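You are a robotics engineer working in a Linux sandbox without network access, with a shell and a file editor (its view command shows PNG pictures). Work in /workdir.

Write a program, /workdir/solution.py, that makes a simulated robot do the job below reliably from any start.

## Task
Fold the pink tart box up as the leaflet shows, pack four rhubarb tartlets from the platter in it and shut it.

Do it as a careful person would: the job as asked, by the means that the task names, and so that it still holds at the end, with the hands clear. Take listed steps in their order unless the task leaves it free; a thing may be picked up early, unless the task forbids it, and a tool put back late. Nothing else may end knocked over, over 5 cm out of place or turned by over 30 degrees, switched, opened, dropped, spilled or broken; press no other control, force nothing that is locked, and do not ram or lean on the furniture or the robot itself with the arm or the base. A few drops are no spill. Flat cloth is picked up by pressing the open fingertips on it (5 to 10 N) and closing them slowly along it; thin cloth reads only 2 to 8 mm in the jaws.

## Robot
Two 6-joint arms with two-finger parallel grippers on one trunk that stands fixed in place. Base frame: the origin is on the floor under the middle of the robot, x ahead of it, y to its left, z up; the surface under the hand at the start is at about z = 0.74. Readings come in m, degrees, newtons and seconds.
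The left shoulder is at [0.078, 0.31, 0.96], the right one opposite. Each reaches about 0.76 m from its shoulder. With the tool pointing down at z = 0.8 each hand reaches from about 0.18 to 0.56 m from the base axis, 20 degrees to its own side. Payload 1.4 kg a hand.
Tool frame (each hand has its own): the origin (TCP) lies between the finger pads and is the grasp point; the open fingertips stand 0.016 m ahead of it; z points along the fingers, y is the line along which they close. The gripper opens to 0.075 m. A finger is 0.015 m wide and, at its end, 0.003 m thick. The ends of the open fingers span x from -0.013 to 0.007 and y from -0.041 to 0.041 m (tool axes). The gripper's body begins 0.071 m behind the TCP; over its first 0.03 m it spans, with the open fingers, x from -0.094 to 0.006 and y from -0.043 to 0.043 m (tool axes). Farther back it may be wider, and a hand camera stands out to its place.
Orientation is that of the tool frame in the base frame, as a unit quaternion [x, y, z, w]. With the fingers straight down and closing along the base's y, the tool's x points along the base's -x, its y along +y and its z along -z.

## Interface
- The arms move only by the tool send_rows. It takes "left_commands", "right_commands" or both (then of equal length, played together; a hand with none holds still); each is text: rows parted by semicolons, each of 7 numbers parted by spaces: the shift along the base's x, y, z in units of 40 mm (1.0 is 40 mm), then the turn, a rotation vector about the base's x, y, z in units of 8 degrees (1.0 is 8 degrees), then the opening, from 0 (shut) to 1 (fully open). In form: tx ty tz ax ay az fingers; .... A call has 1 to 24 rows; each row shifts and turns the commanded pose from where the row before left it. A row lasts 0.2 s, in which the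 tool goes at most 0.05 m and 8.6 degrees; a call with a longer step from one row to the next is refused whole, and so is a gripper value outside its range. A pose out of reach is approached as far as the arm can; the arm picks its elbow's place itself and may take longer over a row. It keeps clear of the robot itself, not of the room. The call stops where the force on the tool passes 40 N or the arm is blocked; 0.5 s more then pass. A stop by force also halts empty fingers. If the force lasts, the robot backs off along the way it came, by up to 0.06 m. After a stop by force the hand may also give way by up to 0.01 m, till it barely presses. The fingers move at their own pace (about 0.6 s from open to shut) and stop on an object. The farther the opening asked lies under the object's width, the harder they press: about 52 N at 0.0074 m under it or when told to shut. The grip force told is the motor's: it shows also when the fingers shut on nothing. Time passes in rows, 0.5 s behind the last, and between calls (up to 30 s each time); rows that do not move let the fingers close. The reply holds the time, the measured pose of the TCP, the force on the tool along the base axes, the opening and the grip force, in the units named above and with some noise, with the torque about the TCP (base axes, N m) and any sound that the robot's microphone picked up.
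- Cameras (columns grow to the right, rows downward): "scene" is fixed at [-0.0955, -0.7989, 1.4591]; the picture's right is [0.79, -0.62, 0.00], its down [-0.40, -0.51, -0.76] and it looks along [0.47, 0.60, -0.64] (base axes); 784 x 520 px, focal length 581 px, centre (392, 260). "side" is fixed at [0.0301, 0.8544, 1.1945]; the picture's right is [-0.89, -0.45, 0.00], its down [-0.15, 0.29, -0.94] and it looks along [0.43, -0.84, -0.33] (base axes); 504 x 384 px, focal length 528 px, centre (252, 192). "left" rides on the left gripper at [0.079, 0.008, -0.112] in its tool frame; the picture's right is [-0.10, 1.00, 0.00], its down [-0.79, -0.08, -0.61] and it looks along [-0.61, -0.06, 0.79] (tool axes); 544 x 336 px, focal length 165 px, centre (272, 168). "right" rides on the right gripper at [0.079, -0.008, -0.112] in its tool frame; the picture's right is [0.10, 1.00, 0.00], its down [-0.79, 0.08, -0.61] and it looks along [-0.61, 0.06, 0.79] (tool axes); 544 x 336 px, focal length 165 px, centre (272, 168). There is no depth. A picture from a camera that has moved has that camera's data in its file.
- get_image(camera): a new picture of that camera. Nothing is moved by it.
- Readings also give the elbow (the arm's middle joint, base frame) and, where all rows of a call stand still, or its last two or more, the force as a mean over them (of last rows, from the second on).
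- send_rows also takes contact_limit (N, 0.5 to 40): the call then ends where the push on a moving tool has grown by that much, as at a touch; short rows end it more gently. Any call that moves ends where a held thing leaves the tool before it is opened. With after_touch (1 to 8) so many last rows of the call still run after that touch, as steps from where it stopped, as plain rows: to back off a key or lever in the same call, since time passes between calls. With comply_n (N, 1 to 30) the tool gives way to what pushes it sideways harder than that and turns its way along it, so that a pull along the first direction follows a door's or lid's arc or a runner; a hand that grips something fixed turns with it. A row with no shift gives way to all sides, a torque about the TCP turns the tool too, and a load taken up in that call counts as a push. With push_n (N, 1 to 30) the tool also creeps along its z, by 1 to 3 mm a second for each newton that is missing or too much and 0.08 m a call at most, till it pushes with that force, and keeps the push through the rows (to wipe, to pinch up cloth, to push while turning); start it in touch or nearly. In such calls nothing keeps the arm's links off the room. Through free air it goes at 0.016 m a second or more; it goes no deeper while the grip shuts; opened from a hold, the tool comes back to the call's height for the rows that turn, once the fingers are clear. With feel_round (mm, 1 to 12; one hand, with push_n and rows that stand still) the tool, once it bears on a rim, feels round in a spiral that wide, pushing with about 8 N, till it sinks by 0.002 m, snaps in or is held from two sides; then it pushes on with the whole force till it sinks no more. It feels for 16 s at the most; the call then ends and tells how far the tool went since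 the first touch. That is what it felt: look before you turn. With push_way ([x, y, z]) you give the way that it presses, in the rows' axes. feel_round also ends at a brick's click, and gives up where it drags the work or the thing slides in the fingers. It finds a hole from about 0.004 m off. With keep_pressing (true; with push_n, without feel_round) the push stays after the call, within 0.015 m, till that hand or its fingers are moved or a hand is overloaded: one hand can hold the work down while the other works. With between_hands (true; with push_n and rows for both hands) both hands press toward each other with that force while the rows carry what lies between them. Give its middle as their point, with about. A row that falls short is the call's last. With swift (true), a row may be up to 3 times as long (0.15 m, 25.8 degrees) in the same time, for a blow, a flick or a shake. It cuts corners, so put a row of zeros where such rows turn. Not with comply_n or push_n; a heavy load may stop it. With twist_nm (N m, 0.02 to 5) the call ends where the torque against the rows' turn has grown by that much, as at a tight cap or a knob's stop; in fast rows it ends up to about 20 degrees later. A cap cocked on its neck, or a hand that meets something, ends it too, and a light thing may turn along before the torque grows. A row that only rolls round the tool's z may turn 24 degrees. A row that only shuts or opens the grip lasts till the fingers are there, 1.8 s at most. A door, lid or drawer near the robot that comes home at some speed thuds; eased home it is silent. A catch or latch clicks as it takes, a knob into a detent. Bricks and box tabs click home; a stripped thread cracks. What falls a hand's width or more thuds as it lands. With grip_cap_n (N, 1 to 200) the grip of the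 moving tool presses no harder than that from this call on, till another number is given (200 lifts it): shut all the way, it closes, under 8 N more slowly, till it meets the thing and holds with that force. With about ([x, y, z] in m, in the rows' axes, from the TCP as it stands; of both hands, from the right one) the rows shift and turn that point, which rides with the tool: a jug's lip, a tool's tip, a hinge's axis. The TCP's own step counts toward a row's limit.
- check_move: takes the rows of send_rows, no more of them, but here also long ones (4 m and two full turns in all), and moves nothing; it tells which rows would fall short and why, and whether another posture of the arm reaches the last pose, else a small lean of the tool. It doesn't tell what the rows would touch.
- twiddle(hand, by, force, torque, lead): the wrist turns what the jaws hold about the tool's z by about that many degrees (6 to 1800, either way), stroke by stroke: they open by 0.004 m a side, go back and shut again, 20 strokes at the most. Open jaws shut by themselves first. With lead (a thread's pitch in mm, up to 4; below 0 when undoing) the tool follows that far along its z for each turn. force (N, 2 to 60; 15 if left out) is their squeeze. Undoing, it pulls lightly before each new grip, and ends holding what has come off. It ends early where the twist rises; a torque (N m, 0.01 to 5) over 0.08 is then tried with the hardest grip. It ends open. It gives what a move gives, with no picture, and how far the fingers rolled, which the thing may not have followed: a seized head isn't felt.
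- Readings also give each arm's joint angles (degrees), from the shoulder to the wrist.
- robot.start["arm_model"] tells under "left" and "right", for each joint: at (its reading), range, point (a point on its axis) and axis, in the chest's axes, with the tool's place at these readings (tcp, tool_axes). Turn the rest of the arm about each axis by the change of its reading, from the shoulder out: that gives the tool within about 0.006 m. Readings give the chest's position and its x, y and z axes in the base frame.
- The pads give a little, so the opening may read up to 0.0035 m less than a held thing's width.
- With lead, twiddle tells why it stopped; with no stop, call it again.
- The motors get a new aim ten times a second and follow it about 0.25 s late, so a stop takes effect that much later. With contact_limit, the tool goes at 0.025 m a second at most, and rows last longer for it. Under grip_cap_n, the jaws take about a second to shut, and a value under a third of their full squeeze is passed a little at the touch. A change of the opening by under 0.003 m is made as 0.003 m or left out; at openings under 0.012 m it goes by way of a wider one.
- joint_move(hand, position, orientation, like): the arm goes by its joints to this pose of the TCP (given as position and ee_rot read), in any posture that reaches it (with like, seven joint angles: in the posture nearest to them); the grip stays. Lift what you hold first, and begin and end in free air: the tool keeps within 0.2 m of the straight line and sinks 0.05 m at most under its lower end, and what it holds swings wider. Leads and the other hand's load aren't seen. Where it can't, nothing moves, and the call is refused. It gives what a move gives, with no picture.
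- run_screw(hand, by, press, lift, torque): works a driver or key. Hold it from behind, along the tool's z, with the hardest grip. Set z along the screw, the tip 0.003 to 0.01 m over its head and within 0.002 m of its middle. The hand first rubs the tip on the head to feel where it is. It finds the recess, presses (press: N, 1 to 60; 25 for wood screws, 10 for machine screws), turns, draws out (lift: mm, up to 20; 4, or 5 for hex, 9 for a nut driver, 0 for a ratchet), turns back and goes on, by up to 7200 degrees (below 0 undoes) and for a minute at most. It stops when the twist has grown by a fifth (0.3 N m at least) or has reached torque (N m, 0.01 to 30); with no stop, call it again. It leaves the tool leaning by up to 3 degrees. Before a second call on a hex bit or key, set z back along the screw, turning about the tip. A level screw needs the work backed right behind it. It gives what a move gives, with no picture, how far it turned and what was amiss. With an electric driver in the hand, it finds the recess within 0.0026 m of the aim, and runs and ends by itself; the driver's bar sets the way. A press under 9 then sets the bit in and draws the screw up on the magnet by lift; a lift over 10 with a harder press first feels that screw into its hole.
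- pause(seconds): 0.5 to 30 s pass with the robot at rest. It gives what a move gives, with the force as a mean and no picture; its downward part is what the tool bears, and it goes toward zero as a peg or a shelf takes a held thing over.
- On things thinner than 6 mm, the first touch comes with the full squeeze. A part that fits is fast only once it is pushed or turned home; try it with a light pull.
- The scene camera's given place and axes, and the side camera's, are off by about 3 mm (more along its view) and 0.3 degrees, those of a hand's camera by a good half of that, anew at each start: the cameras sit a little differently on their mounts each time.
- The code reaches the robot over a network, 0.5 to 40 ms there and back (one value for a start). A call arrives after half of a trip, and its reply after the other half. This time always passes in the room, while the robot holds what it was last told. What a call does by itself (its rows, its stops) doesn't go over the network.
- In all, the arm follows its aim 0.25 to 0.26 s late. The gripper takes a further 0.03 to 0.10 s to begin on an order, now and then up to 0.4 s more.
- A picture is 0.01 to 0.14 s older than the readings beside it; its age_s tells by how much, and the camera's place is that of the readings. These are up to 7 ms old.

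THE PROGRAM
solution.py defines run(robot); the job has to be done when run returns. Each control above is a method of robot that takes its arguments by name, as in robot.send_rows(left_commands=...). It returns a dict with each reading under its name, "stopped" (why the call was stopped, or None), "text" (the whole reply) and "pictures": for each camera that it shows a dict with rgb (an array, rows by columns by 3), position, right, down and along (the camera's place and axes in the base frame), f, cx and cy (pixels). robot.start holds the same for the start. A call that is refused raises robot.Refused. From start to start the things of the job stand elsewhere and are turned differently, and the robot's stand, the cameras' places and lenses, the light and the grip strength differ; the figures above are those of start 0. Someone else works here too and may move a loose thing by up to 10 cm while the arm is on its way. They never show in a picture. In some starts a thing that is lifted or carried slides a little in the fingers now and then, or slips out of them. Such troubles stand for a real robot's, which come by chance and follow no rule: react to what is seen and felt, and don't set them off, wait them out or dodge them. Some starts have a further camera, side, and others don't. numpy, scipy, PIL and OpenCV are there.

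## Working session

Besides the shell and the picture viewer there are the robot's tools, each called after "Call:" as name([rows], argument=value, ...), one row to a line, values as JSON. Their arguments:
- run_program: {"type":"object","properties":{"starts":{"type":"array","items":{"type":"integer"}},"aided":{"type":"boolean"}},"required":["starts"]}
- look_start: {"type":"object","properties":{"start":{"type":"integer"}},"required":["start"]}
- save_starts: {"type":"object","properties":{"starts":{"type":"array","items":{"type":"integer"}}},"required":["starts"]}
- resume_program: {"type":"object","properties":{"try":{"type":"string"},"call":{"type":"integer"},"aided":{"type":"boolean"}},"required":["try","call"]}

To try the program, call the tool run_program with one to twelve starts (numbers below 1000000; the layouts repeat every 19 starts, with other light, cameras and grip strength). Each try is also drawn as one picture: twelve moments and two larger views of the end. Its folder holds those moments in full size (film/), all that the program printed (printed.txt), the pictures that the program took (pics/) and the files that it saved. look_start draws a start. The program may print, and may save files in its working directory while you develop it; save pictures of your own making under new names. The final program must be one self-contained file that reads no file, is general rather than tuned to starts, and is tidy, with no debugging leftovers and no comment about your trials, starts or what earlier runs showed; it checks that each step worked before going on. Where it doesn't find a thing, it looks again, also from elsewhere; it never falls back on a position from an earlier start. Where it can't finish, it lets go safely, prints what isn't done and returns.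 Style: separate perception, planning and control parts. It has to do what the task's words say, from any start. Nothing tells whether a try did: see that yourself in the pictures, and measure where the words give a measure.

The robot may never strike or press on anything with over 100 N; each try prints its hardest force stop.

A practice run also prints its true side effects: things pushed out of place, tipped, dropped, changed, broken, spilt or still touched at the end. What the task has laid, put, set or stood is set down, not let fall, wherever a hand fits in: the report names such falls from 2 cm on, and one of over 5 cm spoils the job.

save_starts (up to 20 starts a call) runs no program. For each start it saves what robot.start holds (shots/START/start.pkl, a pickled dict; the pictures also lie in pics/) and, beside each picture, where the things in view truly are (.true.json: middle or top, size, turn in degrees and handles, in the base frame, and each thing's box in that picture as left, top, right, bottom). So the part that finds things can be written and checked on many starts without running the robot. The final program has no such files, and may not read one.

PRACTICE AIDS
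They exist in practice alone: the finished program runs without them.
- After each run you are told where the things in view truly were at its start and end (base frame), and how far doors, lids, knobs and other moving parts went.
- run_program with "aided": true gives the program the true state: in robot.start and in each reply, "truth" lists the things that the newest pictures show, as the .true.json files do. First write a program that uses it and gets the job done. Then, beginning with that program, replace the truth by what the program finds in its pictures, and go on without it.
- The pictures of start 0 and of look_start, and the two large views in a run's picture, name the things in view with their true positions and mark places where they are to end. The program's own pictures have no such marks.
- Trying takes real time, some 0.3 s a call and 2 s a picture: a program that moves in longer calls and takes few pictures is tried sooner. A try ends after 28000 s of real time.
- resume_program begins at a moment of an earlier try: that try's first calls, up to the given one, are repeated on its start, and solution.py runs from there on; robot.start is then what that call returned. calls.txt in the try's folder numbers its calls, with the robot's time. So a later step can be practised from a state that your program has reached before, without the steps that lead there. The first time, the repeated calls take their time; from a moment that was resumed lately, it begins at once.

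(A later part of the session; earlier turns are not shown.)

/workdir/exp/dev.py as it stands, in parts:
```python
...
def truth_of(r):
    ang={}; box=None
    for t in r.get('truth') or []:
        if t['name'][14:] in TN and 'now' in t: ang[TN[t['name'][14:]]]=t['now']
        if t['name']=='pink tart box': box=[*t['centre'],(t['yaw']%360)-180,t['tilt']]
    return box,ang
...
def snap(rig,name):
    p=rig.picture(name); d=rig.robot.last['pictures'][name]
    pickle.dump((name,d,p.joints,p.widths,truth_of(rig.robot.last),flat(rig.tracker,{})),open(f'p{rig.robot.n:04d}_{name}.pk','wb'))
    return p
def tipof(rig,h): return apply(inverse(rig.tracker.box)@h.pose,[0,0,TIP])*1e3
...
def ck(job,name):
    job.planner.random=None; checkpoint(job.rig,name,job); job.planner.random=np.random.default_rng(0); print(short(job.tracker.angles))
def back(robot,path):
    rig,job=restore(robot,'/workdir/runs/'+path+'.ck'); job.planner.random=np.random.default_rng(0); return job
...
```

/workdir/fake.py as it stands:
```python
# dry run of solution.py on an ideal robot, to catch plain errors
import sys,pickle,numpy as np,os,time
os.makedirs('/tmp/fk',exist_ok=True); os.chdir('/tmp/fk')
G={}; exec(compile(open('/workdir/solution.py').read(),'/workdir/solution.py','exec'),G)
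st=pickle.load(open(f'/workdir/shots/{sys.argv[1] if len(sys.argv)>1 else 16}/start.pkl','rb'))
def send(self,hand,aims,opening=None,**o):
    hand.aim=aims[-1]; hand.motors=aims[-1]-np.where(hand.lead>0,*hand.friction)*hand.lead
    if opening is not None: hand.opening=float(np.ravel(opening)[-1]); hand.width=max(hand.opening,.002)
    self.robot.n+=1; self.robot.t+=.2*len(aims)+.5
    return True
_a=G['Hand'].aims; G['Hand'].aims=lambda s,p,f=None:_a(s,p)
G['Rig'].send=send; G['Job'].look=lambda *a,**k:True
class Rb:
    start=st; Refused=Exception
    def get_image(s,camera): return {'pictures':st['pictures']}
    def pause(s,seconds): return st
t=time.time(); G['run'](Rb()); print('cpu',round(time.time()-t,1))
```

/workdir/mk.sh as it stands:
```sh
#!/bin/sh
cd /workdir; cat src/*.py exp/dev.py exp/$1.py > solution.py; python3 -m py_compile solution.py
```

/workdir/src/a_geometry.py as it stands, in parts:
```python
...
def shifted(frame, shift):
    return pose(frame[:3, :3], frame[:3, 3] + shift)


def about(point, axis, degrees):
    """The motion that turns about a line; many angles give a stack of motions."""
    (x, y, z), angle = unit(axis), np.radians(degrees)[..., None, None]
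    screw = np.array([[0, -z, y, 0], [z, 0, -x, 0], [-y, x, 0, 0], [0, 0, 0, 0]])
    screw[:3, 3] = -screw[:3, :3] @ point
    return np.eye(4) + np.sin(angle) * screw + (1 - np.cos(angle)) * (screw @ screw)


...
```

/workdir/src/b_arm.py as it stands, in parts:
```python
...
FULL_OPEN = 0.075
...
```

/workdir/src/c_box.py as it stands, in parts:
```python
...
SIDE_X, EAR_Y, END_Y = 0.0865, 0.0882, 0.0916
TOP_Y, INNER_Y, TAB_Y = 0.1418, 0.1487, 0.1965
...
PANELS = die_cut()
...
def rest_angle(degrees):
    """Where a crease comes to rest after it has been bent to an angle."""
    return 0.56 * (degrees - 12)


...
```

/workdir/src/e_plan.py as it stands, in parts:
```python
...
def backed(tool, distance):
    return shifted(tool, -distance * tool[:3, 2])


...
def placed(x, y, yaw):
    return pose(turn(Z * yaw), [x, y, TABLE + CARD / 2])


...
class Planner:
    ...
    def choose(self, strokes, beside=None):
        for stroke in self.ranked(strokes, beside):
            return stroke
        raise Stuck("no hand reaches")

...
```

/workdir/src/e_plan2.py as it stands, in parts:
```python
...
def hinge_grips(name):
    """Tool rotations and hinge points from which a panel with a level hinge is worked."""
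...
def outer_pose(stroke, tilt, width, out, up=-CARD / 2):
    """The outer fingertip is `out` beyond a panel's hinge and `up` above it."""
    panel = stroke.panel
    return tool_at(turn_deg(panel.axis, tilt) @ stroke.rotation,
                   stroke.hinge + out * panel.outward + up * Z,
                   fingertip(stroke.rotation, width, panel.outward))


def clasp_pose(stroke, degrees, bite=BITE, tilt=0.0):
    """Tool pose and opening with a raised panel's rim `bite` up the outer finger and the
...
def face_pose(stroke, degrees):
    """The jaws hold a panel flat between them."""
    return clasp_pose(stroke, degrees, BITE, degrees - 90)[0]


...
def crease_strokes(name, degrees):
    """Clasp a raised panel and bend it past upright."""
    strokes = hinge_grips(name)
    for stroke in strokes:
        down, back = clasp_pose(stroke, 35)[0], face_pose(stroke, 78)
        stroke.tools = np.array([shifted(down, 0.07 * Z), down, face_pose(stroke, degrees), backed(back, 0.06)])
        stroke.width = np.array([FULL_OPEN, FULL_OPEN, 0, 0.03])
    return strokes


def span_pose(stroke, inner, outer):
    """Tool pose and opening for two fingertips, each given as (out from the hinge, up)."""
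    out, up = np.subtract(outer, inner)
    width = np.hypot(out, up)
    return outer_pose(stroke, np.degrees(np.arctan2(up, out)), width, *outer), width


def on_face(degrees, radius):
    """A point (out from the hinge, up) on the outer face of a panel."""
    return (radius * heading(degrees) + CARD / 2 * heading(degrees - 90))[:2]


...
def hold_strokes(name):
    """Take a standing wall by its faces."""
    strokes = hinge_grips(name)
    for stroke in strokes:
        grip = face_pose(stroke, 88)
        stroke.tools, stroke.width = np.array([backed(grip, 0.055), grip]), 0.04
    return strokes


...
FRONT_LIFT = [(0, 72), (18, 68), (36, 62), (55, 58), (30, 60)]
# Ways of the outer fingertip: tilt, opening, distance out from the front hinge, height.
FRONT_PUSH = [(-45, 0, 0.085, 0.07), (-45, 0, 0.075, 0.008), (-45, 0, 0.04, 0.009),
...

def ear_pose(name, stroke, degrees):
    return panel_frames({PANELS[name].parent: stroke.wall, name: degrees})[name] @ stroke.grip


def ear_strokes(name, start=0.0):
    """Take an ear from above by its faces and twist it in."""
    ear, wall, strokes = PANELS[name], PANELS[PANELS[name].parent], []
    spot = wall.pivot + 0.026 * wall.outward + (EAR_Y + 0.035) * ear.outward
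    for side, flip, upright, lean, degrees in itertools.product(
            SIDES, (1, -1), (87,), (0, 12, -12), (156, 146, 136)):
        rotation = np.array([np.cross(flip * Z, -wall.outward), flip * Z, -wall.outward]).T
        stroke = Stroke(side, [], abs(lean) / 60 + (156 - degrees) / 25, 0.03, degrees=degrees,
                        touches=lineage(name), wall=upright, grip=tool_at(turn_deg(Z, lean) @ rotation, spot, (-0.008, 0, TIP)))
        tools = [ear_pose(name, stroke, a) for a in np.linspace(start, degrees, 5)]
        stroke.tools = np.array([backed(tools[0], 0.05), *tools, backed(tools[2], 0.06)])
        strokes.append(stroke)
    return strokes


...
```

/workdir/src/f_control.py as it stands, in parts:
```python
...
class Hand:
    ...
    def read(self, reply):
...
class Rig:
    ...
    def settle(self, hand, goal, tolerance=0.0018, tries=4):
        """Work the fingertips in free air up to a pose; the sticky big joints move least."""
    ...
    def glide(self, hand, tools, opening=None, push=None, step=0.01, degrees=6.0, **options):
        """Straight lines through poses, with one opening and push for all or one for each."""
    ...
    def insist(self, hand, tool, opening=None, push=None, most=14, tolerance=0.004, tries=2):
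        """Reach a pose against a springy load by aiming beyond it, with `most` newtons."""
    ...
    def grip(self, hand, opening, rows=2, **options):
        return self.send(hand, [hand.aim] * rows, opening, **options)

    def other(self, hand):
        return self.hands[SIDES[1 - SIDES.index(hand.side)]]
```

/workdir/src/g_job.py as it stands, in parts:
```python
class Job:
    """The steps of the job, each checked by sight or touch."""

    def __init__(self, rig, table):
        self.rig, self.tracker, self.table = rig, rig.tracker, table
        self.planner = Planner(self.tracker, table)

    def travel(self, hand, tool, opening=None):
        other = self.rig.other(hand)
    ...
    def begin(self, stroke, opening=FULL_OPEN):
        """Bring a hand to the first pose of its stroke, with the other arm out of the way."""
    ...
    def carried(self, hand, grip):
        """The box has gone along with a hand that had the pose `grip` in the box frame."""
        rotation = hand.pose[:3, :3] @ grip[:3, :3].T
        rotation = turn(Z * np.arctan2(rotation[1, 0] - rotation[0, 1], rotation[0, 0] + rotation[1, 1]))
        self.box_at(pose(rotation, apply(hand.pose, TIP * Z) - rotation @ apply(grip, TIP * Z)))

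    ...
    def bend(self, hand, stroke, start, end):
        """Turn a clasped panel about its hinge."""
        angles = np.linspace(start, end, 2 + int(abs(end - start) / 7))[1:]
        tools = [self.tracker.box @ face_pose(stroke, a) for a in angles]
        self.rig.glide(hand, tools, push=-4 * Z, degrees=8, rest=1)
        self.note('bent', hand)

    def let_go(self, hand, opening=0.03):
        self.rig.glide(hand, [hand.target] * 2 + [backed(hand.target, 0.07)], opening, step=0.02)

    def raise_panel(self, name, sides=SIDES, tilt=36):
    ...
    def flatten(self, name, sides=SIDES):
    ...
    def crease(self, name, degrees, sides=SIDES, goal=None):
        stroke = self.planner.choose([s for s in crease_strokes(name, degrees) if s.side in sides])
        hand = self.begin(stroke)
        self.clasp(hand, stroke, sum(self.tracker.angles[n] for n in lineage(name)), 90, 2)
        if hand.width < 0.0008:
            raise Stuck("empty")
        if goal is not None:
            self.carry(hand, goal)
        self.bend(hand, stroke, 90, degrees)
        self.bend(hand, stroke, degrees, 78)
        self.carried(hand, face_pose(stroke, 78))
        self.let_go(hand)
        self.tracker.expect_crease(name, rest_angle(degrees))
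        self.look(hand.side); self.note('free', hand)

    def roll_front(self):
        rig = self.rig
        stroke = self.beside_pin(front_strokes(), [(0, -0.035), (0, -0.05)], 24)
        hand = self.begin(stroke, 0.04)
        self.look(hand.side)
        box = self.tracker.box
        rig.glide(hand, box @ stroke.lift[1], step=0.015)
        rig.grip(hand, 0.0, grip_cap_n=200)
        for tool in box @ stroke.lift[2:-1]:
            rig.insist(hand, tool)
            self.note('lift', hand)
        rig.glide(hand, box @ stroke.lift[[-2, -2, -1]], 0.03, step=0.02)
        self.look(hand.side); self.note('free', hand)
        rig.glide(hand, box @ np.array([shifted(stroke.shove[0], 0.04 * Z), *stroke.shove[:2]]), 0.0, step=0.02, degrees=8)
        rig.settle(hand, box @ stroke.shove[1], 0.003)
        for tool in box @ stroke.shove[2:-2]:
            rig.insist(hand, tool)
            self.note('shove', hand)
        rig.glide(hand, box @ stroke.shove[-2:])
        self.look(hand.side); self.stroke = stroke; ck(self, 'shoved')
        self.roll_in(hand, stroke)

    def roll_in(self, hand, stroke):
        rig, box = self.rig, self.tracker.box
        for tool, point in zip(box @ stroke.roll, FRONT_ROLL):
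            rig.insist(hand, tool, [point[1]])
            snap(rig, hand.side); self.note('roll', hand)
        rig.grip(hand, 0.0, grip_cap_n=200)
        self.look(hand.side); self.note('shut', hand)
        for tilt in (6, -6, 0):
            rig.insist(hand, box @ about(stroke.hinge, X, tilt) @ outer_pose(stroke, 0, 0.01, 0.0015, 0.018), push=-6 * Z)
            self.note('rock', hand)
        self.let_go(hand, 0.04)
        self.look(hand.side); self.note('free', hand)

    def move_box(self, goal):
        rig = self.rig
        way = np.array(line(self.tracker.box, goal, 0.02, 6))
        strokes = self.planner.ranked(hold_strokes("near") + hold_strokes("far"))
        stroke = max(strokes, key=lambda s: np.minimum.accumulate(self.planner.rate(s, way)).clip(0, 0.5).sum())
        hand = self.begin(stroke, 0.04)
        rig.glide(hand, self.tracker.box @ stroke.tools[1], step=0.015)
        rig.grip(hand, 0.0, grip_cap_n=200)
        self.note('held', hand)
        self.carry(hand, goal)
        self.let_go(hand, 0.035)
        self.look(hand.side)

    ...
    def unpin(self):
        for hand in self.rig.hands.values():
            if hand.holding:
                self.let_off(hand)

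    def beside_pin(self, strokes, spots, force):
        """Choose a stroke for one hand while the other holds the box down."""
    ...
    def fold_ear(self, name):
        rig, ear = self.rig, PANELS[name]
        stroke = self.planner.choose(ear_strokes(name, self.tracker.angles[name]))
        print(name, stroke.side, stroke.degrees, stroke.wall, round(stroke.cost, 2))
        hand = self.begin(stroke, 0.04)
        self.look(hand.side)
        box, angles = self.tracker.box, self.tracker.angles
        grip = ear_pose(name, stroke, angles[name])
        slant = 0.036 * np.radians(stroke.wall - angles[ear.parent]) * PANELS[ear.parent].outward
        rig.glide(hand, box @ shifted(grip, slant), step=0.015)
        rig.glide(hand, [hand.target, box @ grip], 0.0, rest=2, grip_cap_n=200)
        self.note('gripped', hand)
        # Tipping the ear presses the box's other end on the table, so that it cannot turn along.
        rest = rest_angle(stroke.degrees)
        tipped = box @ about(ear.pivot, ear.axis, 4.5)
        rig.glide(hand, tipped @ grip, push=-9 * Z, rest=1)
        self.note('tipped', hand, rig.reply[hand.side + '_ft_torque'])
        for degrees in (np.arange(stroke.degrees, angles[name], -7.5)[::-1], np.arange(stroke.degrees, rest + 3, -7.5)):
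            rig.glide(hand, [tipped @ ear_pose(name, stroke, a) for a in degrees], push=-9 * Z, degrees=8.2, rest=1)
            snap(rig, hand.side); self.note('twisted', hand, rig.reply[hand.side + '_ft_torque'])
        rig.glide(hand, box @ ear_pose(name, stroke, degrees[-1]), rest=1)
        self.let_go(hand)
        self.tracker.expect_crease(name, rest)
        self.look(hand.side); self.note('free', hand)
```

Call:
resume_program(try="runs/031_start16", call=106, aided=true)

```text
start 16: the program ran to its end; ended at 418 s after 37 calls; force stops 0; side effects: none; picture: runs/043_start16/film.png
truly, at the start (base frame, m): pink tart box middle [0.365, -0.046, 0.741], turned -169.0 degrees; rhubarb tartlet middle [0.386, 0.232, 0.76], turned -79.0 degrees; pink tart box inside top [0.365, -0.047, 0.743], turned -169.0 degrees; rhubarb tartlet middle [0.37, 0.319, 0.76], turned -42.0 degrees; rhubarb tartlet middle [0.294, 0.215, 0.76], turned -5.0 degrees; rhubarb tartlet middle [0.278, 0.302, 0.76], turned 32.0 degrees; pink tart box right front ear middle [0.233, 0.049, 0.741], turned to -0.0 degrees (shut 90.0, open 0.0); pink tart box front wall middle [0.343, 0.069, 0.741], turned to -0.0 degrees (shut 90.0, open 0.0); pink tart box wall top middle [0.338, 0.097, 0.741], turned to -0.0 degrees (shut 90.0, open 0.0); pink tart box inner wall middle [0.333, 0.124, 0.741], turned to 0.0 degrees (shut 90.0, open 0.0); pink tart box right side middle [0.255, -0.066, 0.741], turned to 0.0 degrees (shut 90.0, open 0.0); platter middle [0.332, 0.267, 0.744], turned 101.0 degrees; pink tart box left front ear middle [0.453, 0.09, 0.741], turned to -0.0 degrees (shut 90.0, open 0.0); pink tart box left side middle [0.474, -0.025, 0.741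], turned to 0.0 degrees (shut 90.0, open 0.0); pink tart box right back ear middle [0.276, -0.18, 0.741], turned to 0.0 degrees (shut 90.0, open 0.0); pink tart box back wall middle [0.386, -0.161, 0.741], turned to -0.0 degrees (shut 90.0, open 0.0)
truly, at the end (base frame, m): pink tart box middle [0.35, -0.224, 0.742], turned 177.0 degrees; rhubarb tartlet middle [0.386, 0.232, 0.76], turned -79.0 degrees; pink tart box inside top [0.35, -0.225, 0.743], turned 177.0 degrees; rhubarb tartlet middle [0.37, 0.319, 0.76], turned -42.0 degrees; rhubarb tartlet middle [0.294, 0.215, 0.76], turned -5.0 degrees; rhubarb tartlet middle [0.278, 0.302, 0.76], turned 32.0 degrees; pink tart box left side middle [0.442, -0.228, 0.766], turned to 78.8 degrees (shut 90.0, open 0.0); pink tart box left front ear middle [0.448, -0.111, 0.766], turned to -1.3 degrees (shut 90.0, open 0.0); pink tart box left back ear middle [0.436, -0.344, 0.766], turned to -1.3 degrees (shut 90.0, open 0.0); pink tart box front wall middle [0.356, -0.107, 0.742], turned to 0.0 degrees (shut 90.0, open 0.0); pink tart box back wall middle [0.345, -0.34, 0.742], turned to 0.0 degrees (shut 90.0, open 0.0); pink tart box right side middle [0.255, -0.219, 0.765], turned to 68.7 degrees (shut 90.0, open 0.0); pink tart box wall top middle [0.358, -0.079, 0.742], turned to -0.0 degrees (shut 90.0, open 0.0); pink tart box inner wall middle [0.359, -0.051, 0.742], turned to 0.0 degrees (shut 90.0, open 0.0); pink tart box right front ear middle [0.26, -0.101, 0.765], turned to -1.2 degrees (shut 90.0, open 0.0); pink tart box right back ear middle [0.249, -0.335, 0.765], turned to -1.1 degrees (shut 90.0, open 0.0)
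truly, parts that move: pink tart box right front ear turns from 90 (shut) to 0 (open) degrees: -0 at the start, -1.2 to -0 on the way, -1.2 at the end; pink tart box front wall turns from 90 (shut) to 0 (open) degrees: -0 at the start, -0 to 0.1 on the way, 0 at the end; pink tart box wall top turns from 90 (shut) to 0 (open) degrees: -0 at the start, -0 to -0 on the way, -0 at the end; pink tart box inner wall turns from 90 (shut) to 0 (open) degrees: 0 at the start, 0 to 0 on the way, 0 at the end; pink tart box right side turns from 90 (shut) to 0 (open) degrees: 0 at the start, 0 to 68.8 on the way, 68.7 at the end; pink tart box left front ear turns from 90 (shut) to 0 (open) degrees: -0 at the start, -4 to -0 on the way, -1.3 at the end; pink tart box left side turns from 90 (shut) to 0 (open) degrees: 0 at the start, 0 to 136.5 on the way, 78.8 at the end; pink tart box right back ear turns from 90 (shut) to 0 (open) degrees: 0 at the start, -1.2 to 0 on the way, -1.1 at the end
L0.3 0 in -49 0.7 out 25 5.0 t 3.3 w 74.2 F 1 23 g 0.0 box 0 ang 70.8
5 in -56 -5.5 out -32 11.5 t 34.9 w 29.6 F 1 25 g 0.8 box 0 ang 136.5
5 in -53 -2.9 out 20 14.3 t 13.4 w 74.2 F 1 24 g 0.0 box 0 ang 78.8
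10 in -54 -5.6 out -30 11.2 t 35.0 w 29.3 F 4 21 g 0.0 box 1 ang 135.1
10 in -51 -2.7 out 21 15.1 t 13.9 w 74.2 F 1 24 g 0.0 box 1 ang 78.8
20 in -53 -5.6 out -29 11.1 t 35.3 w 29.0 F 4 20 g 0.1 box 1 ang 134.5
20 in -50 -1.6 out 22 16.8 t 14.4 w 73.9 F 1 22 g 0.0 box 1 ang 78.8
30 in -53 -5.6 out -30 11.3 t 35.2 w 29.3 F 5 18 g 0.0 box -1 ang 132.4
30 in -51 -2.2 out 21 15.9 t 14.1 w 74.2 F 2 23 g 0.1 box -1 ang 78.8
60 in -53 -5.5 out -29 11.5 t 35.4 w 29.3 F 5 19 g 0.0 box -1 ang 131.6
60 in -50 -1.1 out 22 17.3 t 14.3 w 74.2 F 2 22 g 0.1 box -2 ang 78.8
later in -48 74.0 out 25 93.4 t 14.9 w 75.1 F 0 -1 g 0.0 box -2 ang 78.8
later in -48 74.0 out 25 93.4 t 14.9 w 75.1 F 0 -1 g 0.0 box -2 ang 78.8
```

```bash
cd /workdir
python3 - <<'E'
s=open('src/c_box.py').read()
s=s.replace('''after it has been bent to an angle."""
    return 0.56 * (degrees - 12)''','''after it has been held at an angle."""
    return 0.645 * (degrees - 12)''')
open('src/c_box.py','w').write(s)

s=open('src/e_plan2.py').read()
a=s.index('# Ways of the outer fingertip'); b=s.index('def ear_pose')
s=s[:a]+'''# The outer fingertip pushes the wall upright: tilt, distance out from the hinge, height.
FRONT_PUSH = [(-45, 0.085, 0.08), (-45, 0.075, 0.009), (-45, 0.04, 0.01), (-45, 0.027, 0.022),
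              (-48, 0.014, 0.032), (-52, 0.003, 0.035)]
# The inner fingertip rolls the inner wall in: its direction, the distance of the inner
# fingertip from the fold, and the height of the outer one.
FRONT_ROLL = [(150, 0.04, 0.035), (175, 0.039, 0.034), (200, 0.037, 0.032), (225, 0.034, 0.029),
              (250, 0.031, 0.026)]


def front_strokes():
    """Lift the front wall by the inner wall, push it upright and roll the inner wall in."""
    strokes, front = hinge_grips("inner"), PANELS["front"]
    fold = np.array([-0.001, INNER_Y - END_Y - 0.001])
    for stroke in strokes:
        lift = [about(front.pivot, front.axis, wall) @ face_pose(stroke, roll) for wall, roll in FRONT_LIFT]
        stroke.lift = np.array([backed(lift[0], 0.05), *lift, backed(lift[-1], 0.05)])
        stroke.panel, stroke.hinge = front, front.pivot + stroke.hinge[0] * X
        stroke.shove = np.array([outer_pose(stroke, tilt, FULL_OPEN, *at) for tilt, *at in FRONT_PUSH])
        roll, stroke.widths = zip(*[span_pose(stroke, fold + on_face(angle, radius), on_face(90, height))
                                    for angle, radius, height in FRONT_ROLL])
        stroke.roll = np.array(roll)
        stroke.tools, stroke.width = np.vstack([stroke.lift, stroke.shove, stroke.roll]), 0.05
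        stroke.touches += ["near front ear", "far front ear"]
    return strokes


'''+s[b:]
s=s.replace("SIDES, (1, -1), (87,), (0, 12, -12), (156, 146, 136)):","SIDES, (1, -1), (84,), (0, 12, -12), (142, 134, 126)):").replace("(156 - degrees) / 25","(142 - degrees) / 25").replace("grip = face_pose(stroke, 88)","grip = face_pose(stroke, 85)")
s=s.replace("clasp_pose(stroke, 35)[0], face_pose(stroke, 78)","clasp_pose(stroke, 35)[0], face_pose(stroke, 85)")
open('src/e_plan2.py','w').write(s)

s=open('src/g_job.py').read()
s=s.replace('''        self.bend(hand, stroke, 90, degrees)
        self.bend(hand, stroke, degrees, 78)
        self.carried(hand, face_pose(stroke, 78))
''','''        back = max(78, rest_angle(degrees) + 4)
        self.bend(hand, stroke, 90, degrees)
        self.rig.wait(SET_TIME)
        self.bend(hand, stroke, degrees, back)
        self.carried(hand, face_pose(stroke, back))
''')
s=s.replace('class Job:','SET_TIME = 3.5  # seconds that a crease takes to set\n\n\nclass Job:')
a=s.index('    def roll_front'); b=s.index('    def move_box')
s=s[:a]+'''    def roll_front(self):
        rig = self.rig
        stroke = self.beside_pin(front_strokes(), [(0, -0.035), (0, -0.05)], 24)
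        hand = self.begin(stroke, 0.04)
        self.look(hand.side)
        box = self.tracker.box
        rig.glide(hand, box @ stroke.lift[1], step=0.015)
        rig.grip(hand, 0.0, grip_cap_n=200)
        for tool in box @ stroke.lift[2:-2]:
            rig.insist(hand, tool)
            self.note('lift', hand)
        rig.wait(SET_TIME)
        rig.glide(hand, box @ stroke.lift[-2], rest=1)
        rig.glide(hand, box @ stroke.lift[[-2, -2, -1]], 0.03, step=0.02)
        self.look(hand.side); self.note('free', hand)
        self.stroke = stroke; ck(self, 'lifted')
        self.roll_in(hand, stroke)

    def roll_in(self, hand, stroke):
        rig, box = self.rig, self.tracker.box
        rig.glide(hand, box @ stroke.shove[:2], FULL_OPEN, step=0.02, degrees=8)
        rig.settle(hand, box @ stroke.shove[1], 0.003)
        for tool in box @ stroke.shove[2:]:
            rig.insist(hand, tool)
            snap(rig, hand.side); self.note('shove', hand)
        for tool, width in zip(box @ stroke.roll, stroke.widths):
            rig.insist(hand, tool, [width], most=8)
            snap(rig, hand.side); self.note('roll', hand)
        rig.grip(hand, 0.0, grip_cap_n=200)
        snap(rig, hand.side); self.note('shut', hand); ck(self, 'shut')
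        for tilt in (6, -6, 0):
            rig.glide(hand, box @ about(stroke.hinge, X, tilt) @ outer_pose(stroke, 0, 0.01, 0.0015, 0.022), push=-15 * Z, rest=1)
            snap(rig, hand.side); self.note('rock', hand)
        self.let_go(hand, 0.04)
        self.look(hand.side); self.note('free', hand)

'''+s[b:]
s=s.replace('''            snap(rig, hand.side); self.note('twisted', hand, rig.reply[hand.side + '_ft_torque'])
''','''            if degrees[-1] == stroke.degrees:
                rig.wait(SET_TIME)
                self.note('twisted', hand)
''').replace("        self.note('tipped', hand, rig.reply[hand.side + '_ft_torque'])\n","")
open('src/g_job.py','w').write(s)
s=open('src/f_control.py').read()
s=s.replace('''    def other(self, hand):''','''    def wait(self, seconds):
        self.reply = self.robot.pause(seconds=seconds)
        for hand in self.hands.values():
            hand.read(self.reply)

    def other(self, hand):''')
open('src/f_control.py','w').write(s)
E
cat exp/e13.py exp/e14.py exp/e15.py | head -40
```

```text
def run(robot):
    job=back(robot,'026_start16/far'); R=('right',)
    for n,a in (('near',138),('near wing',138),('far wing',140),('flap',145)):
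        print('==',n); job.raise_panel(n,R); job.crease(n,a,R); ck(job,n)
def run(robot):
    job=back(robot,'026_start16/far'); name='near'; rig=job.rig; P=PANELS[name]
    stroke=job.planner.choose([s for s in pinch_strokes(name,36) if s.side=='right'])
    hand=job.begin(stroke); job.look(hand.side); box=job.tracker.box
    N=lambda t: fine(job,t,hand,name,stroke); N('0')
    outward=box[:3,:3]@P.outward; width=P.depth+.003
    push=job.press(hand,box@straddle_pose(name,stroke,-2,FULL_OPEN,0.008),23,-4*outward); N('down')
    ws=np.arange(width-0.0025,FULL_OPEN-0.003,0.0031)[::-1]
    job.stroke=stroke; job.push=push; ck(job,'down')
    for w in ws: rig.grip(hand,w,1); N('c')
    snap(rig,'right')
    box=shifted(box,job.beyond_rim(hand,name,stroke)*outward)
    for t in (-1.5,0,3,6,9):
        rig.glide(hand,box@pinch_pose(name,stroke,t,width,.003),push=-PINCH_PUSH*Z-3*outward); N('t')
    snap(rig,'right')
def run(robot):
    job=back(robot,'031_start16/flap')
    for n in ('near back ear','far back ear','far front ear'):
        job.fold_ear(n)
    job.unpin(); ck(job,'ears3')
    job.move_box(placed(.37,-.2,np.radians(-35)))
    job.fold_ear('near front ear')
    job.unpin(); ck(job,'ears')
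```

```bash
cd /workdir; for r in 035 036 037; do sed -n '/^def run/,$p' runs/${r}_start16/solution.py; done; cat runs/035_start16/printed.txt | head -12; cat runs/036_start16/printed.txt | grep -v tipped | head -30
```

```text
def run(robot):
    job=back(robot,'031_start16/flap')
    job.raise_panel('inner',tilt=48); print(short(job.tracker.angles))
    job.crease('inner',135); ck(job,'inner')
    for n in ('near back ear','far back ear','far front ear','near front ear'):
        job.fold_ear(n)
    ck(job,'ears')
def run(robot):
    job=back(robot,'035_start16/inner')
    for n in ('far front ear','near front ear','near back ear','far back ear'):
        job.fold_ear(n)
    job.move_box(placed(.37,-.2,np.radians(-35)))
    ck(job,'ears')
def run(robot):
    job=back(robot,'036_start16/ears')
    job.roll_front(); job.unpin(); ck(job,'rolled')
L0.7 111 down -2,166,-1 t-2.5 w74.5 F0,0,24 g0 b-1,-1,0
112 shut 0,166,-1 t-2.9 w55.7 F0,4,25 g16 b0,1,0
113 tilted -4,155,15 t43.9 w52.2 F0,5,27 g0 b0,1,0 in=39 top=15
116 clasped 2,149,39 t-3.2 w2.6 F4,2,4 g23 b-2,-5,-1 in=71 top=12
L0.6 N=69 F=71 in=25 flap=76 NF=-1 NB=-1 FF=-1 FB=-1 NW=70 FW=70
122 clasped 1,147,28 t0.4 w2.0 F2,2,1 g59 b-2,-2,0 in=76 fr=2
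123 bent -1,123,18 t44.9 w2.0 F1,-1,4 g59 b-1,-7,0 in=124 fr=-0
124 bent -1,146,25 t-13.0 w2.0 F-2,-3,4 g59 b-1,-8,0 in=76 top=1
L0.5 CHECKPOINT inner call 126 t 253.1
N=69 F=71 top=1 in=64 flap=75 NF=-1 NB=-1 FF=-1 FB=-1 NW=70 FW=70
near back ear right 156 86 0.2
L0.5 130 gripped -91,-114,27 t4.0 w2.0 F-2,0,1 g58 b-4,6,1 tilt3 NB=-2 bk=3 N=86 flap=75
far front ear right 156 78 0.0
L0.1 130 gripped 95,130,27 t-11.8 w2.0 F4,0,1 g59 b2,-2,1 FF=-2 in=64 F=78
133 twisted 77,49,29 t10.7 w2.3 F2,3,12 g59 b3,-2,0 FF=156 F=80 [-0.87, -0.14, 0.12]
135 twisted 55,85,34 t2.0 w2.3 F1,3,11 g59 b3,-2,0 FF=92 [-0.65, -0.34, 0.26]
L0.7 138 free 66,88,97 t-0.2 w30.2 F-3,-2,0 g0 b-2,-2,0 FF=81 F=72
near front ear right 156 86 0.0
L0.8 142 gripped -86,116,24 t-4.8 w2.0 F-2,0,0 g59 b4,-4,-1 tilt2 NF=-2 fr=2 N=85 bk=-3
145 twisted -77,49,24 t3.9 w2.0 F0,1,16 g59 b0,-8,2 NF=155 N=86 [-1.05, 0.12, 0.24]
147 twisted -60,77,26 t2.0 w2.3 F-2,1,10 g60 b0,-8,2 NF=93 [-0.67, 0.09, -0.15]
L0.5 150 free -58,90,97 t0.4 w29.9 F0,-1,-1 g0 b0,-2,0 NF=81 N=70
near back ear right 156 86 0.2
L0.5 154 gripped -93,-113,25 t3.5 w2.0 F-2,1,2 g59 b-4,6,0 tilt3 bk=2 N=86 flap=75
157 twisted -76,-50,26 t-3.4 w2.3 F3,1,17 g59 b-4,11,1 NB=155 N=88 fr=0 [1.03, 0.07, 0.04]
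159 twisted -60,-78,28 t-1.6 w2.3 F-1,-1,9 g59 b-4,11,1 NB=90 N=84 [0.63, 0.07, 0.13]
L0.6 162 free -44,-94,97 t0.7 w29.9 F0,-1,-1 g0 b0,-1,0 NB=81 N=70
far back ear right 156 78 0.0
L0.2 166 gripped 92,-126,23 t11.5 w2.0 F2,0,-1 g59 b1,2,0 FB=-2 F=79
169 twisted 71,-46,28 t-11.6 w2.3 F-2,-2,8 g59 b-2,9,-1 FB=150 [1.09, -0.17, 0.29]
171 twisted 54,-81,31 t-1.1 w2.3 F-1,-1,8 g59 b0,6,0 FB=91 [0.52, -0.24, -0.2]
L0.7 174 free 67,-92,98 t0.7 w30.2 F-2,0,0 g0 b-1,-1,0 FB=79 F=72
177 held -87,-5,24 t-8.8 w2.0 F-1,-1,1 g59 b3,0,0 N=81
178 carried -87,-5,23 t-8.6 w2.0 F-3,-2,5 g60 b2,0,0
L0.6 CHECKPOINT ears call 180 t 338.2
N=70 F=72 top=1 in=63 flap=75 NF=81 NB=80 FF=81 FB=79 NW=70 FW=70
```

```bash
cd /workdir; sed -i 's/SIDES, (1, -1), (84,), (0, 12, -12)/SIDES, (1, -1), (86, 81), (0, 12, -12)/' src/e_plan2.py
cat > exp/e21.py <<'E'
def run(robot):
    job=back(robot,'031_start16/flap')
    job.crease('near',135); job.crease('far',135)
    job.flatten('near wing'); job.flatten('far wing'); job.flatten('flap')
    job.raise_panel('inner',tilt=48); job.crease('inner',120); ck(job,'inner')
    for n in ('far front ear','near front ear','near back ear','far back ear'):
        job.fold_ear(n)
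    ck(job,'ears0')
    job.move_box(placed(.37,-.2,np.radians(-35)))
    ck(job,'ears')
    job.roll_front(); job.unpin(); ck(job,'rolled')
E
./mk.sh e21; python3 fake.py | tail -32
```

```text
N=79 F=79 fr=1 in=70 flap=90 NF=84 NB=84 FF=84 FB=84 NW=90 FW=90
217 held -88,-2,26 t-5.1 w2.0 F0,1,0 g0 b
218 carried -88,-2,25 t-5.3 w2.0 F0,1,0 g0 b
CHECKPOINT ears call 219 t 14.400000000000002
N=79 F=79 fr=1 in=70 flap=90 NF=84 NB=84 FF=84 FB=84 NW=90 FW=90
223 pinned 0,-46,1 t-0.1 w2.0 F0,1,0 g0 b
227 lift -2,143,48 t-3.9 w2.0 F0,-1,0 g0 b
228 lift 0,129,63 t8.0 w2.0 F0,-1,0 g0 b
229 lift 0,109,73 t23.0 w2.0 F0,-1,0 g0 b
   ! 230 arm_model {'left': {'at': [-13.18, 17.74, 0.0, 89.99, 71.0, 91.26, -14.5], 'range': [[-148.0, 173.0], [-88.0, 118.0], [0
232 free -21,135,105 t0.1 w30.0 F0,-1,0 g0 b
CHECKPOINT lifted call 232 t 3.0
N=79 F=79 fr=1 in=70 flap=90 NF=84 NB=84 FF=84 FB=84 NW=90 FW=90
239 shove -11,104,36 t-44.9 w75.0 F0,-1,0 g0 b
241 shove -10,94,52 t-45.0 w75.0 F0,-1,0 g0 b
243 shove -10,82,62 t-48.1 w75.0 F0,-1,0 g0 b
245 shove -11,73,64 t-52.0 w75.0 F0,-1,0 g0 b
247 roll -10,77,57 t-49.2 w55.9 F0,-1,0 g0 b
249 roll -9,74,52 t-33.3 w49.3 F0,-1,0 g0 b
251 roll -11,75,38 t-18.7 w39.9 F0,-1,0 g0 b
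253 roll -10,80,33 t-8.5 w27.9 F0,-1,0 g0 b
255 roll -10,86,29 t-5.8 w14.6 F0,-1,0 g0 b
257 shut -10,86,29 t-5.8 w2.0 F0,-1,0 g0 b
CHECKPOINT shut call 257 t 18.299999999999997
N=79 F=79 fr=1 in=70 flap=90 NF=84 NB=84 FF=84 FB=84 NW=90 FW=90
259 rock -12,84,21 t6.3 w2.0 F0,-1,0 g0 b
261 rock -10,90,24 t-6.1 w2.0 F0,-1,0 g0 b
263 rock -12,86,22 t0.2 w2.0 F0,-1,0 g0 b
264 free -39,86,88 t0.1 w40.0 F0,-1,0 g0 b
CHECKPOINT rolled call 266 t 32.900000000000006
N=79 F=79 fr=1 in=70 flap=90 NF=84 NB=84 FF=84 FB=84 NW=90 FW=90
cpu 3.0
```

Call:
resume_program(try="runs/031_start16", call=106, aided=true)

```text
start 16: the program crashed; ended at 389 s after 104 calls; force stops 0; side effects: none; picture: runs/044_start16/film.png
truly, at the start (base frame, m): pink tart box middle [0.365, -0.046, 0.741], turned -169.0 degrees; rhubarb tartlet middle [0.386, 0.232, 0.76], turned -79.0 degrees; pink tart box inside top [0.365, -0.047, 0.743], turned -169.0 degrees; rhubarb tartlet middle [0.37, 0.319, 0.76], turned -42.0 degrees; rhubarb tartlet middle [0.294, 0.215, 0.76], turned -5.0 degrees; rhubarb tartlet middle [0.278, 0.302, 0.76], turned 32.0 degrees; pink tart box right front ear middle [0.233, 0.049, 0.741], turned to -0.0 degrees (shut 90.0, open 0.0); pink tart box front wall middle [0.343, 0.069, 0.741], turned to -0.0 degrees (shut 90.0, open 0.0); pink tart box wall top middle [0.338, 0.097, 0.741], turned to -0.0 degrees (shut 90.0, open 0.0); pink tart box inner wall middle [0.333, 0.124, 0.741], turned to 0.0 degrees (shut 90.0, open 0.0); pink tart box right side middle [0.255, -0.066, 0.741], turned to 0.0 degrees (shut 90.0, open 0.0); platter middle [0.332, 0.267, 0.744], turned 101.0 degrees; pink tart box left front ear middle [0.453, 0.09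, 0.741], turned to -0.0 degrees (shut 90.0, open 0.0); pink tart box left side middle [0.474, -0.025, 0.741], turned to 0.0 degrees (shut 90.0, open 0.0); pink tart box right back ear middle [0.276, -0.18, 0.741], turned to 0.0 degrees (shut 90.0, open 0.0); pink tart box back wall middle [0.386, -0.161, 0.741], turned to -0.0 degrees (shut 90.0, open 0.0)
truly, at the end (base frame, m): pink tart box middle [0.536, -0.222, 0.742], turned -70.0 degrees; rhubarb tartlet middle [0.386, 0.232, 0.76], turned -79.0 degrees; pink tart box inside top [0.537, -0.221, 0.743], turned -70.0 degrees; rhubarb tartlet middle [0.37, 0.319, 0.76], turned -42.0 degrees; rhubarb tartlet middle [0.294, 0.215, 0.76], turned -5.0 degrees; rhubarb tartlet middle [0.278, 0.302, 0.76], turned 32.0 degrees; pink tart box right front ear middle [0.469, -0.314, 0.772], turned to 78.1 degrees (shut 90.0, open 0.0); pink tart box inner wall middle [0.386, -0.276, 0.765], turned to 62.3 degrees (shut 90.0, open 0.0); pink tart box front wall middle [0.426, -0.262, 0.742], turned to 0.9 degrees (shut 90.0, open 0.0); pink tart box right side middle [0.567, -0.308, 0.766], turned to 78.6 degrees (shut 90.0, open 0.0); pink tart box wall top middle [0.399, -0.271, 0.742], turned to 1.2 degrees (shut 90.0, open 0.0); pink tart box left front ear middle [0.393, -0.171, 0.765], turned to -8.5 degrees (shut 90.0, open 0.0); pink tart box left side middle [0.504, -0.135, 0.766], turned to 76.5 degrees (shut 90.0, open 0.0); pink tart box right back ear middle [0.676, -0.269, 0.766], turned to -1.3 degrees (shut 90.0, open 0.0); platter middle [0.332, 0.267, 0.744], turned 101.0 degrees; pink tart box back wall middle [0.646, -0.182, 0.742], turned to -0.1 degrees (shut 90.0, open 0.0)
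truly, parts that move: pink tart box right front ear turns from 90 (shut) to 0 (open) degrees: -0 at the start, -1.4 to 136.4 on the way, 78.1 at the end; pink tart box front wall turns from 90 (shut) to 0 (open) degrees: -0 at the start, -0.1 to 2.1 on the way, 0.9 at the end; pink tart box wall top turns from 90 (shut) to 0 (open) degrees: -0 at the start, -0 to 11.8 on the way, 1.2 at the end; pink tart box inner wall turns from 90 (shut) to 0 (open) degrees: 0 at the start, -0.1 to 111.7 on the way, 62.3 at the end; pink tart box right side turns from 90 (shut) to 0 (open) degrees: 0 at the start, 0 to 135.4 on the way, 78.6 at the end; pink tart box left front ear turns from 90 (shut) to 0 (open) degrees: -0 at the start, -25.4 to 0.7 on the way, -8.5 at the end; pink tart box left side turns from 90 (shut) to 0 (open) degrees: 0 at the start, 0 to 134.7 on the way, 76.5 at the end; pink tart box right back ear turns from 90 (shut) to 0 (open) degrees: 0 at the start, -1.5 to 0 on the way, -1.3 at the end
b-2,1,0 flap=75
131 ploughed -51,-232,8 t-30.0 w35.7 F-4,0,23 g0 b-2,1,0 NW=127
133 ploughed -52,-228,2 t-5.9 w16.2 F2,-2,25 g0 b-2,1,0 NW=172
135 ploughed -73,-231,8 t-11.6 w74.2 F-1,-1,26 g0 b-2,1,0 NW=92
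L0.6 138 free -70,-232,83 t-10.6 w75.1 F0,0,-1 g0 b-3,0,0
L0.4 144 planted 74,-228,2 t3.9 w74.5 F2,0,21 g0 b-2,1,0
146 ploughed 48,-224,6 t29.6 w34.8 F2,1,25 g0 b-2,1,0 FW=124
148 ploughed 48,-229,1 t5.7 w16.8 F-2,0,24 g6 b-2,1,0 FW=172
150 ploughed 69,-228,6 t11.8 w73.9 F2,1,24 g0 b-1,1,0 FW=90
L0.4 153 free 69,-227,84 t12.7 w74.5 F0,1,-1 g0 b-4,1,1
L0.6 158 planted 1,-305,2 t-3.5 w74.2 F0,-4,23 g0 b-1,0,0
160 ploughed -2,-283,7 t-29.4 w36.0 F0,-3,24 g0 b-1,0,0 flap=124
162 ploughed 1,-279,2 t-5.8 w16.2 F-1,3,24 g1 b-1,0,0 flap=172
164 ploughed 1,-301,6 t-11.2 w74.5 F-2,-2,25 g0 b-1,0,0 flap=91
L0.5 167 free 3,-302,83 t-11.4 w75.1 F0,0,0 g0 b-1,-1,0
L0.6 172 down -15,166,-1 t-2.5 w75.1 F1,2,22 g0 b0,-1,0
173 shut -15,166,-1 t-2.6 w55.4 F2,5,24 g14 b0,2,0
174 tilted -16,154,16 t44.3 w51.6 F0,4,26 g0 b0,2,0 in=30 top=6
177 clasped -14,151,39 t-2.8 w2.9 F3,2,3 g25 b-2,-4,-1 in=69 top=12
L0.5 183 clasped 0,144,32 t-0.3 w2.0 F3,2,0 g59 b-2,-5,0 in=75 fr=2
184 bent -1,128,24 t29.4 w2.0 F-2,-2,8 g59 b-1,-6,1 in=110 fr=-0 top=9
186 bent 0,148,27 t-12.6 w2.0 F-2,-2,5 g59 b-2,-7,0 in=77 top=1
L0.5 188 free 1,169,96 t-12.0 w30.2 F1,0,-1 g0 b0,-2,0 in=63
CHECKPOINT inner call 188 t 347.1
N=78 F=77 top=1 in=63 flap=91 NF=-1 NB=-1 FF=-1 FB=-1 NW=92 FW=90
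far front ear right 142 86 0.2
L0.1 192 gripped 91,130,27 t-3.7 w2.0 F3,0,0 g59 b4,0,0 F=86 bk=-2
195 twisted 53,63,26 t9.1 w2.0 F3,3,9 g59 b198,106,138 tilt3 fr=2 F=99
L0.3 199 free 93,112,91 t-0.4 w30.2 F-4,-1,-2 g0 b0,1,0 FF=-8 F=77 bk=-0
near front ear right 134 86 0.32
L0.4 203 gripped -93,127,27 t3.1 w2.0 F2,-2,0 g59 b-3,1,1 N=87
206 twisted -65,50,26 t-3.7 w2.3 F-3,0,7 g59 b-3,-6,3 NF=136
L0.6 210 free -53,90,96 t0.3 w30.2 F0,0,-1 g0 b-1,2,1 NF=78 N=79
Traceback (most recent call last):
  File "solution.py", line 1553, in run
    job.fold_ear(n)
    ~~~~~~~~~~~~^^^
  File "solution.py", line 1425, in fold_ear
    stroke = self.planner.choose(ear_strokes(name, self.tracker.angles[name]))
  File "solution.py", line 762, in choose
    raise Stuck("no hand reaches")
<run_path>.Stuck: no hand reaches
```

```bash
cd /workdir; grep tipped runs/036_start16/printed.txt; tail -n +13 runs/035_start16/printed.txt | head; cat runs/034_start16/printed.txt | head -30; grep -n "def fold_ear" -A26 runs/034_start16/solution.py | tail -18; grep -n "def fold_ear" -A26 runs/035_start16/solution.py | tail -18
```

```text
131 tipped 95,127,26 t-11.3 w2.0 F4,3,11 g59 b2,-3,1 [-0.73, 0.17, 0.09]
143 tipped -89,112,24 t-4.8 w2.0 F1,3,7 g59 b2,-5,1 bk=0 [-0.61, -0.08, -0.05]
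155 tipped -93,-112,25 t3.1 w2.0 F1,-4,5 g59 b-5,7,0 bk=-0 [0.59, -0.21, 0.0]
167 tipped 93,-122,24 t11.5 w2.0 F2,-1,7 g59 b1,4,0 [0.68, 0.07, -0.08]
132 twisted -77,-50,28 t-3.2 w2.3 F3,-1,18 g59 b-12,17,5 NB=151 N=88 bk=0 [1.13, 0.19, 0.01]
134 twisted -60,-79,30 t-1.7 w2.3 F-1,-1,10 g60 b-12,17,5 NB=87 N=84 [0.7, 0.14, 0.15]
L0.6 137 free -42,-97,99 t0.9 w30.2 F0,-1,-1 g0 b-1,-1,0 NB=78 N=70
far back ear right 156 78 0.0
L0.2 141 gripped 94,-129,24 t11.6 w2.0 F4,1,0 g59 b2,3,0 FB=-2 F=78
143 twisted 79,-46,27 t-10.6 w2.3 F2,-3,12 g59 b6,5,0 FB=154 [0.97, -0.16, 0.02]
145 twisted 56,-84,32 t-1.7 w2.3 F1,-3,9 g59 b6,5,0 FB=91 [0.68, -0.29, -0.3]
L0.7 148 free 63,-90,98 t0.7 w29.9 F0,0,-1 g0 b-2,-1,0 FB=80 F=72
far front ear right 156 86 0.0
L0.1 152 gripped 91,130,25 t-4.0 w2.0 F3,0,0 g59 b3,-1,1 tilt2 in=63 fr=2 F=86 bk=-2
L0.7 176 down 4,164,-1 t-2.9 w74.8 F-1,-1,25 g0 b-2,-2,0 F=72
177 shut 5,164,-1 t-3.0 w55.4 F1,2,26 g15 b-2,2,0
178 tilted 3,149,7 t29.9 w53.1 F1,8,28 g1 b0,0,1 in=25 top=15 FF=96 F=76
181 clasped 7,154,26 t-1.6 w0.0 F4,1,-1 g43 b2,-10,1 in=5 top=-2 FF=80 F=72
L0.7 N=70 F=72 fr=-1 top=-2 in=5 flap=76 NF=81 NB=81 FF=80 FB=78 NW=70 FW=70
187 clasped -1,138,42 t-1.7 w0.0 F2,2,-1 g45 b-2,-16,0
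Traceback (most recent call last):
  File "solution.py", line 1438, in run
    job.crease('inner',118); ck(job,'inner')
    ~~~~~~~~~~^^^^^^^^^^^^^
  File "solution.py", line 1242, in crease
    raise Stuck("empty")
<run_path>.Stuck: empty
1321-        def twist(start, end):
1322-            rig.glide(hand, [box @ ear_pose(name, stroke, a) for a in
1323-                             np.linspace(start, end, 2 + int(abs(end - start) / 8))[1:]], degrees=8.2, rest=1)
1324-
1325-        grip = ear_pose(name, stroke, angles[name])
1326-        slant = 0.036 * np.radians(stroke.wall - angles[PANELS[name].parent]) * wall.outward
1327-        rig.glide(hand, box @ shifted(grip, slant), step=0.015)
1328-        rig.glide(hand, [hand.target, box @ grip], 0.0, rest=2, grip_cap_n=200)
1329-        self.note('gripped', hand)
1330-        twist(angles[name], stroke.degrees)
1331-        self.look(hand.side); self.note('twisted', hand)
1332-        twist(stroke.degrees, rest_angle(stroke.degrees) + 6)
1333-        self.let_go(hand)
1334-        self.tracker.expect_crease(name, rest_angle(stroke.degrees))
1335-        self.look(hand.side); self.note('free', hand)
1336-import pickle, time, os
1337-np.set_printoptions(precision=4,suppress=True,linewidth=200)
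1338-TN={'right side':'near','left side':'far','front wall':'front','wall top':'top','inner wall':'inner','back wall':'back','lid':'lid','lid flap':'flap',
1340-        rig.glide(hand, box @ shifted(grip, slant), step=0.015)
1341-        rig.glide(hand, [hand.target, box @ grip], 0.0, rest=2, grip_cap_n=200)
1342-        self.note('gripped', hand)
1343-        # Tipping the ear presses the box's other end on the table, so that it cannot turn along.
1344-        rest = rest_angle(stroke.degrees)
1345-        for degrees in (np.arange(stroke.degrees, angles[name], -7.5)[::-1], np.arange(stroke.degrees, rest + 3, -7.5)):
1346-            share = np.clip(degrees / 50, 0, 1)
1347-            tools = [box @ about(ear.pivot, ear.axis, 4.5 * s) @ ear_pose(name, stroke, a) for a, s in zip(degrees, share)]
1348-            rig.glide(hand, tools, push=np.outer(share, -9 * Z), degrees=8.2, rest=1)
1349-            snap(rig, hand.side); self.note('twisted', hand, rig.reply[hand.side + '_ft_torque'])
1350-        rig.glide(hand, box @ ear_pose(name, stroke, degrees[-1]), rest=1)
1351-        self.let_go(hand)
1352-        self.tracker.expect_crease(name, rest)
1353-        self.look(hand.side); self.note('free', hand)
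1354-import pickle, time, os
1355-np.set_printoptions(precision=4,suppress=True,linewidth=200)
1356-TN={'right side':'near','left side':'far','front wall':'front','wall top':'top','inner wall':'inner','back wall':'back','lid':'lid','lid flap':'flap',
1357-    'right front ear':'near front ear','right back ear':'near back ear','left front ear':'far front ear','left back ear':'far back ear','right lid wing':'near wing','left lid wing':'far wing'}
```

```bash
cd /workdir; cat > exp/e22.py <<'E'
def run(robot):
    job=back(robot,'044_start16/inner'); rig=job.rig
    name='far front ear'; ear=PANELS[name]
    stroke = job.planner.choose(ear_strokes(name, job.tracker.angles[name]))
    print(stroke.grip[:3,:3].round(2))
    hand = job.begin(stroke, 0.04); job.look(hand.side)
    box, angles = job.tracker.box, job.tracker.angles
    grip = ear_pose(name, stroke, angles[name])
    slant = 0.036 * np.radians(stroke.wall - angles[ear.parent]) * PANELS[ear.parent].outward
    rig.glide(hand, box @ shifted(grip, slant), step=0.015)
    def st():
        b,a=truth_of(rig.robot.last); return f"yaw{b[3]} tl{b[4]} e{a.get(name)} z{tipof(rig,hand)[2]:.0f} Fz{hand.force[2]:.0f} T{rig.reply[hand.side+'_ft_torque'][0]}"
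    for tip,push in ((4.5,9),(7,9),(4.5,3),(7,3),(4.5,0),(2.5,0),(2.5,3),(0,0),(0,-3),(0,15)):
        rig.glide(hand, [hand.target, box @ grip], 0.0, rest=2, grip_cap_n=200); a=st()
        tipped = box @ about(ear.pivot, ear.axis, tip)
        rig.glide(hand, tipped @ grip, push=-push * Z, rest=1); b=st()
        rig.glide(hand, [tipped @ ear_pose(name, stroke, a) for a in (7,14)], push=-push * Z, degrees=8.2, rest=1)
        print(tip,push,'|',b,'|',st())
        rig.glide(hand, [tipped @ ear_pose(name, stroke, a) for a in (7,-1)], push=-push * Z, degrees=8.2, rest=1)
        rig.glide(hand, box@grip, 0.012, rest=1)
E
./mk.sh e22
```

```text
(no output)
```

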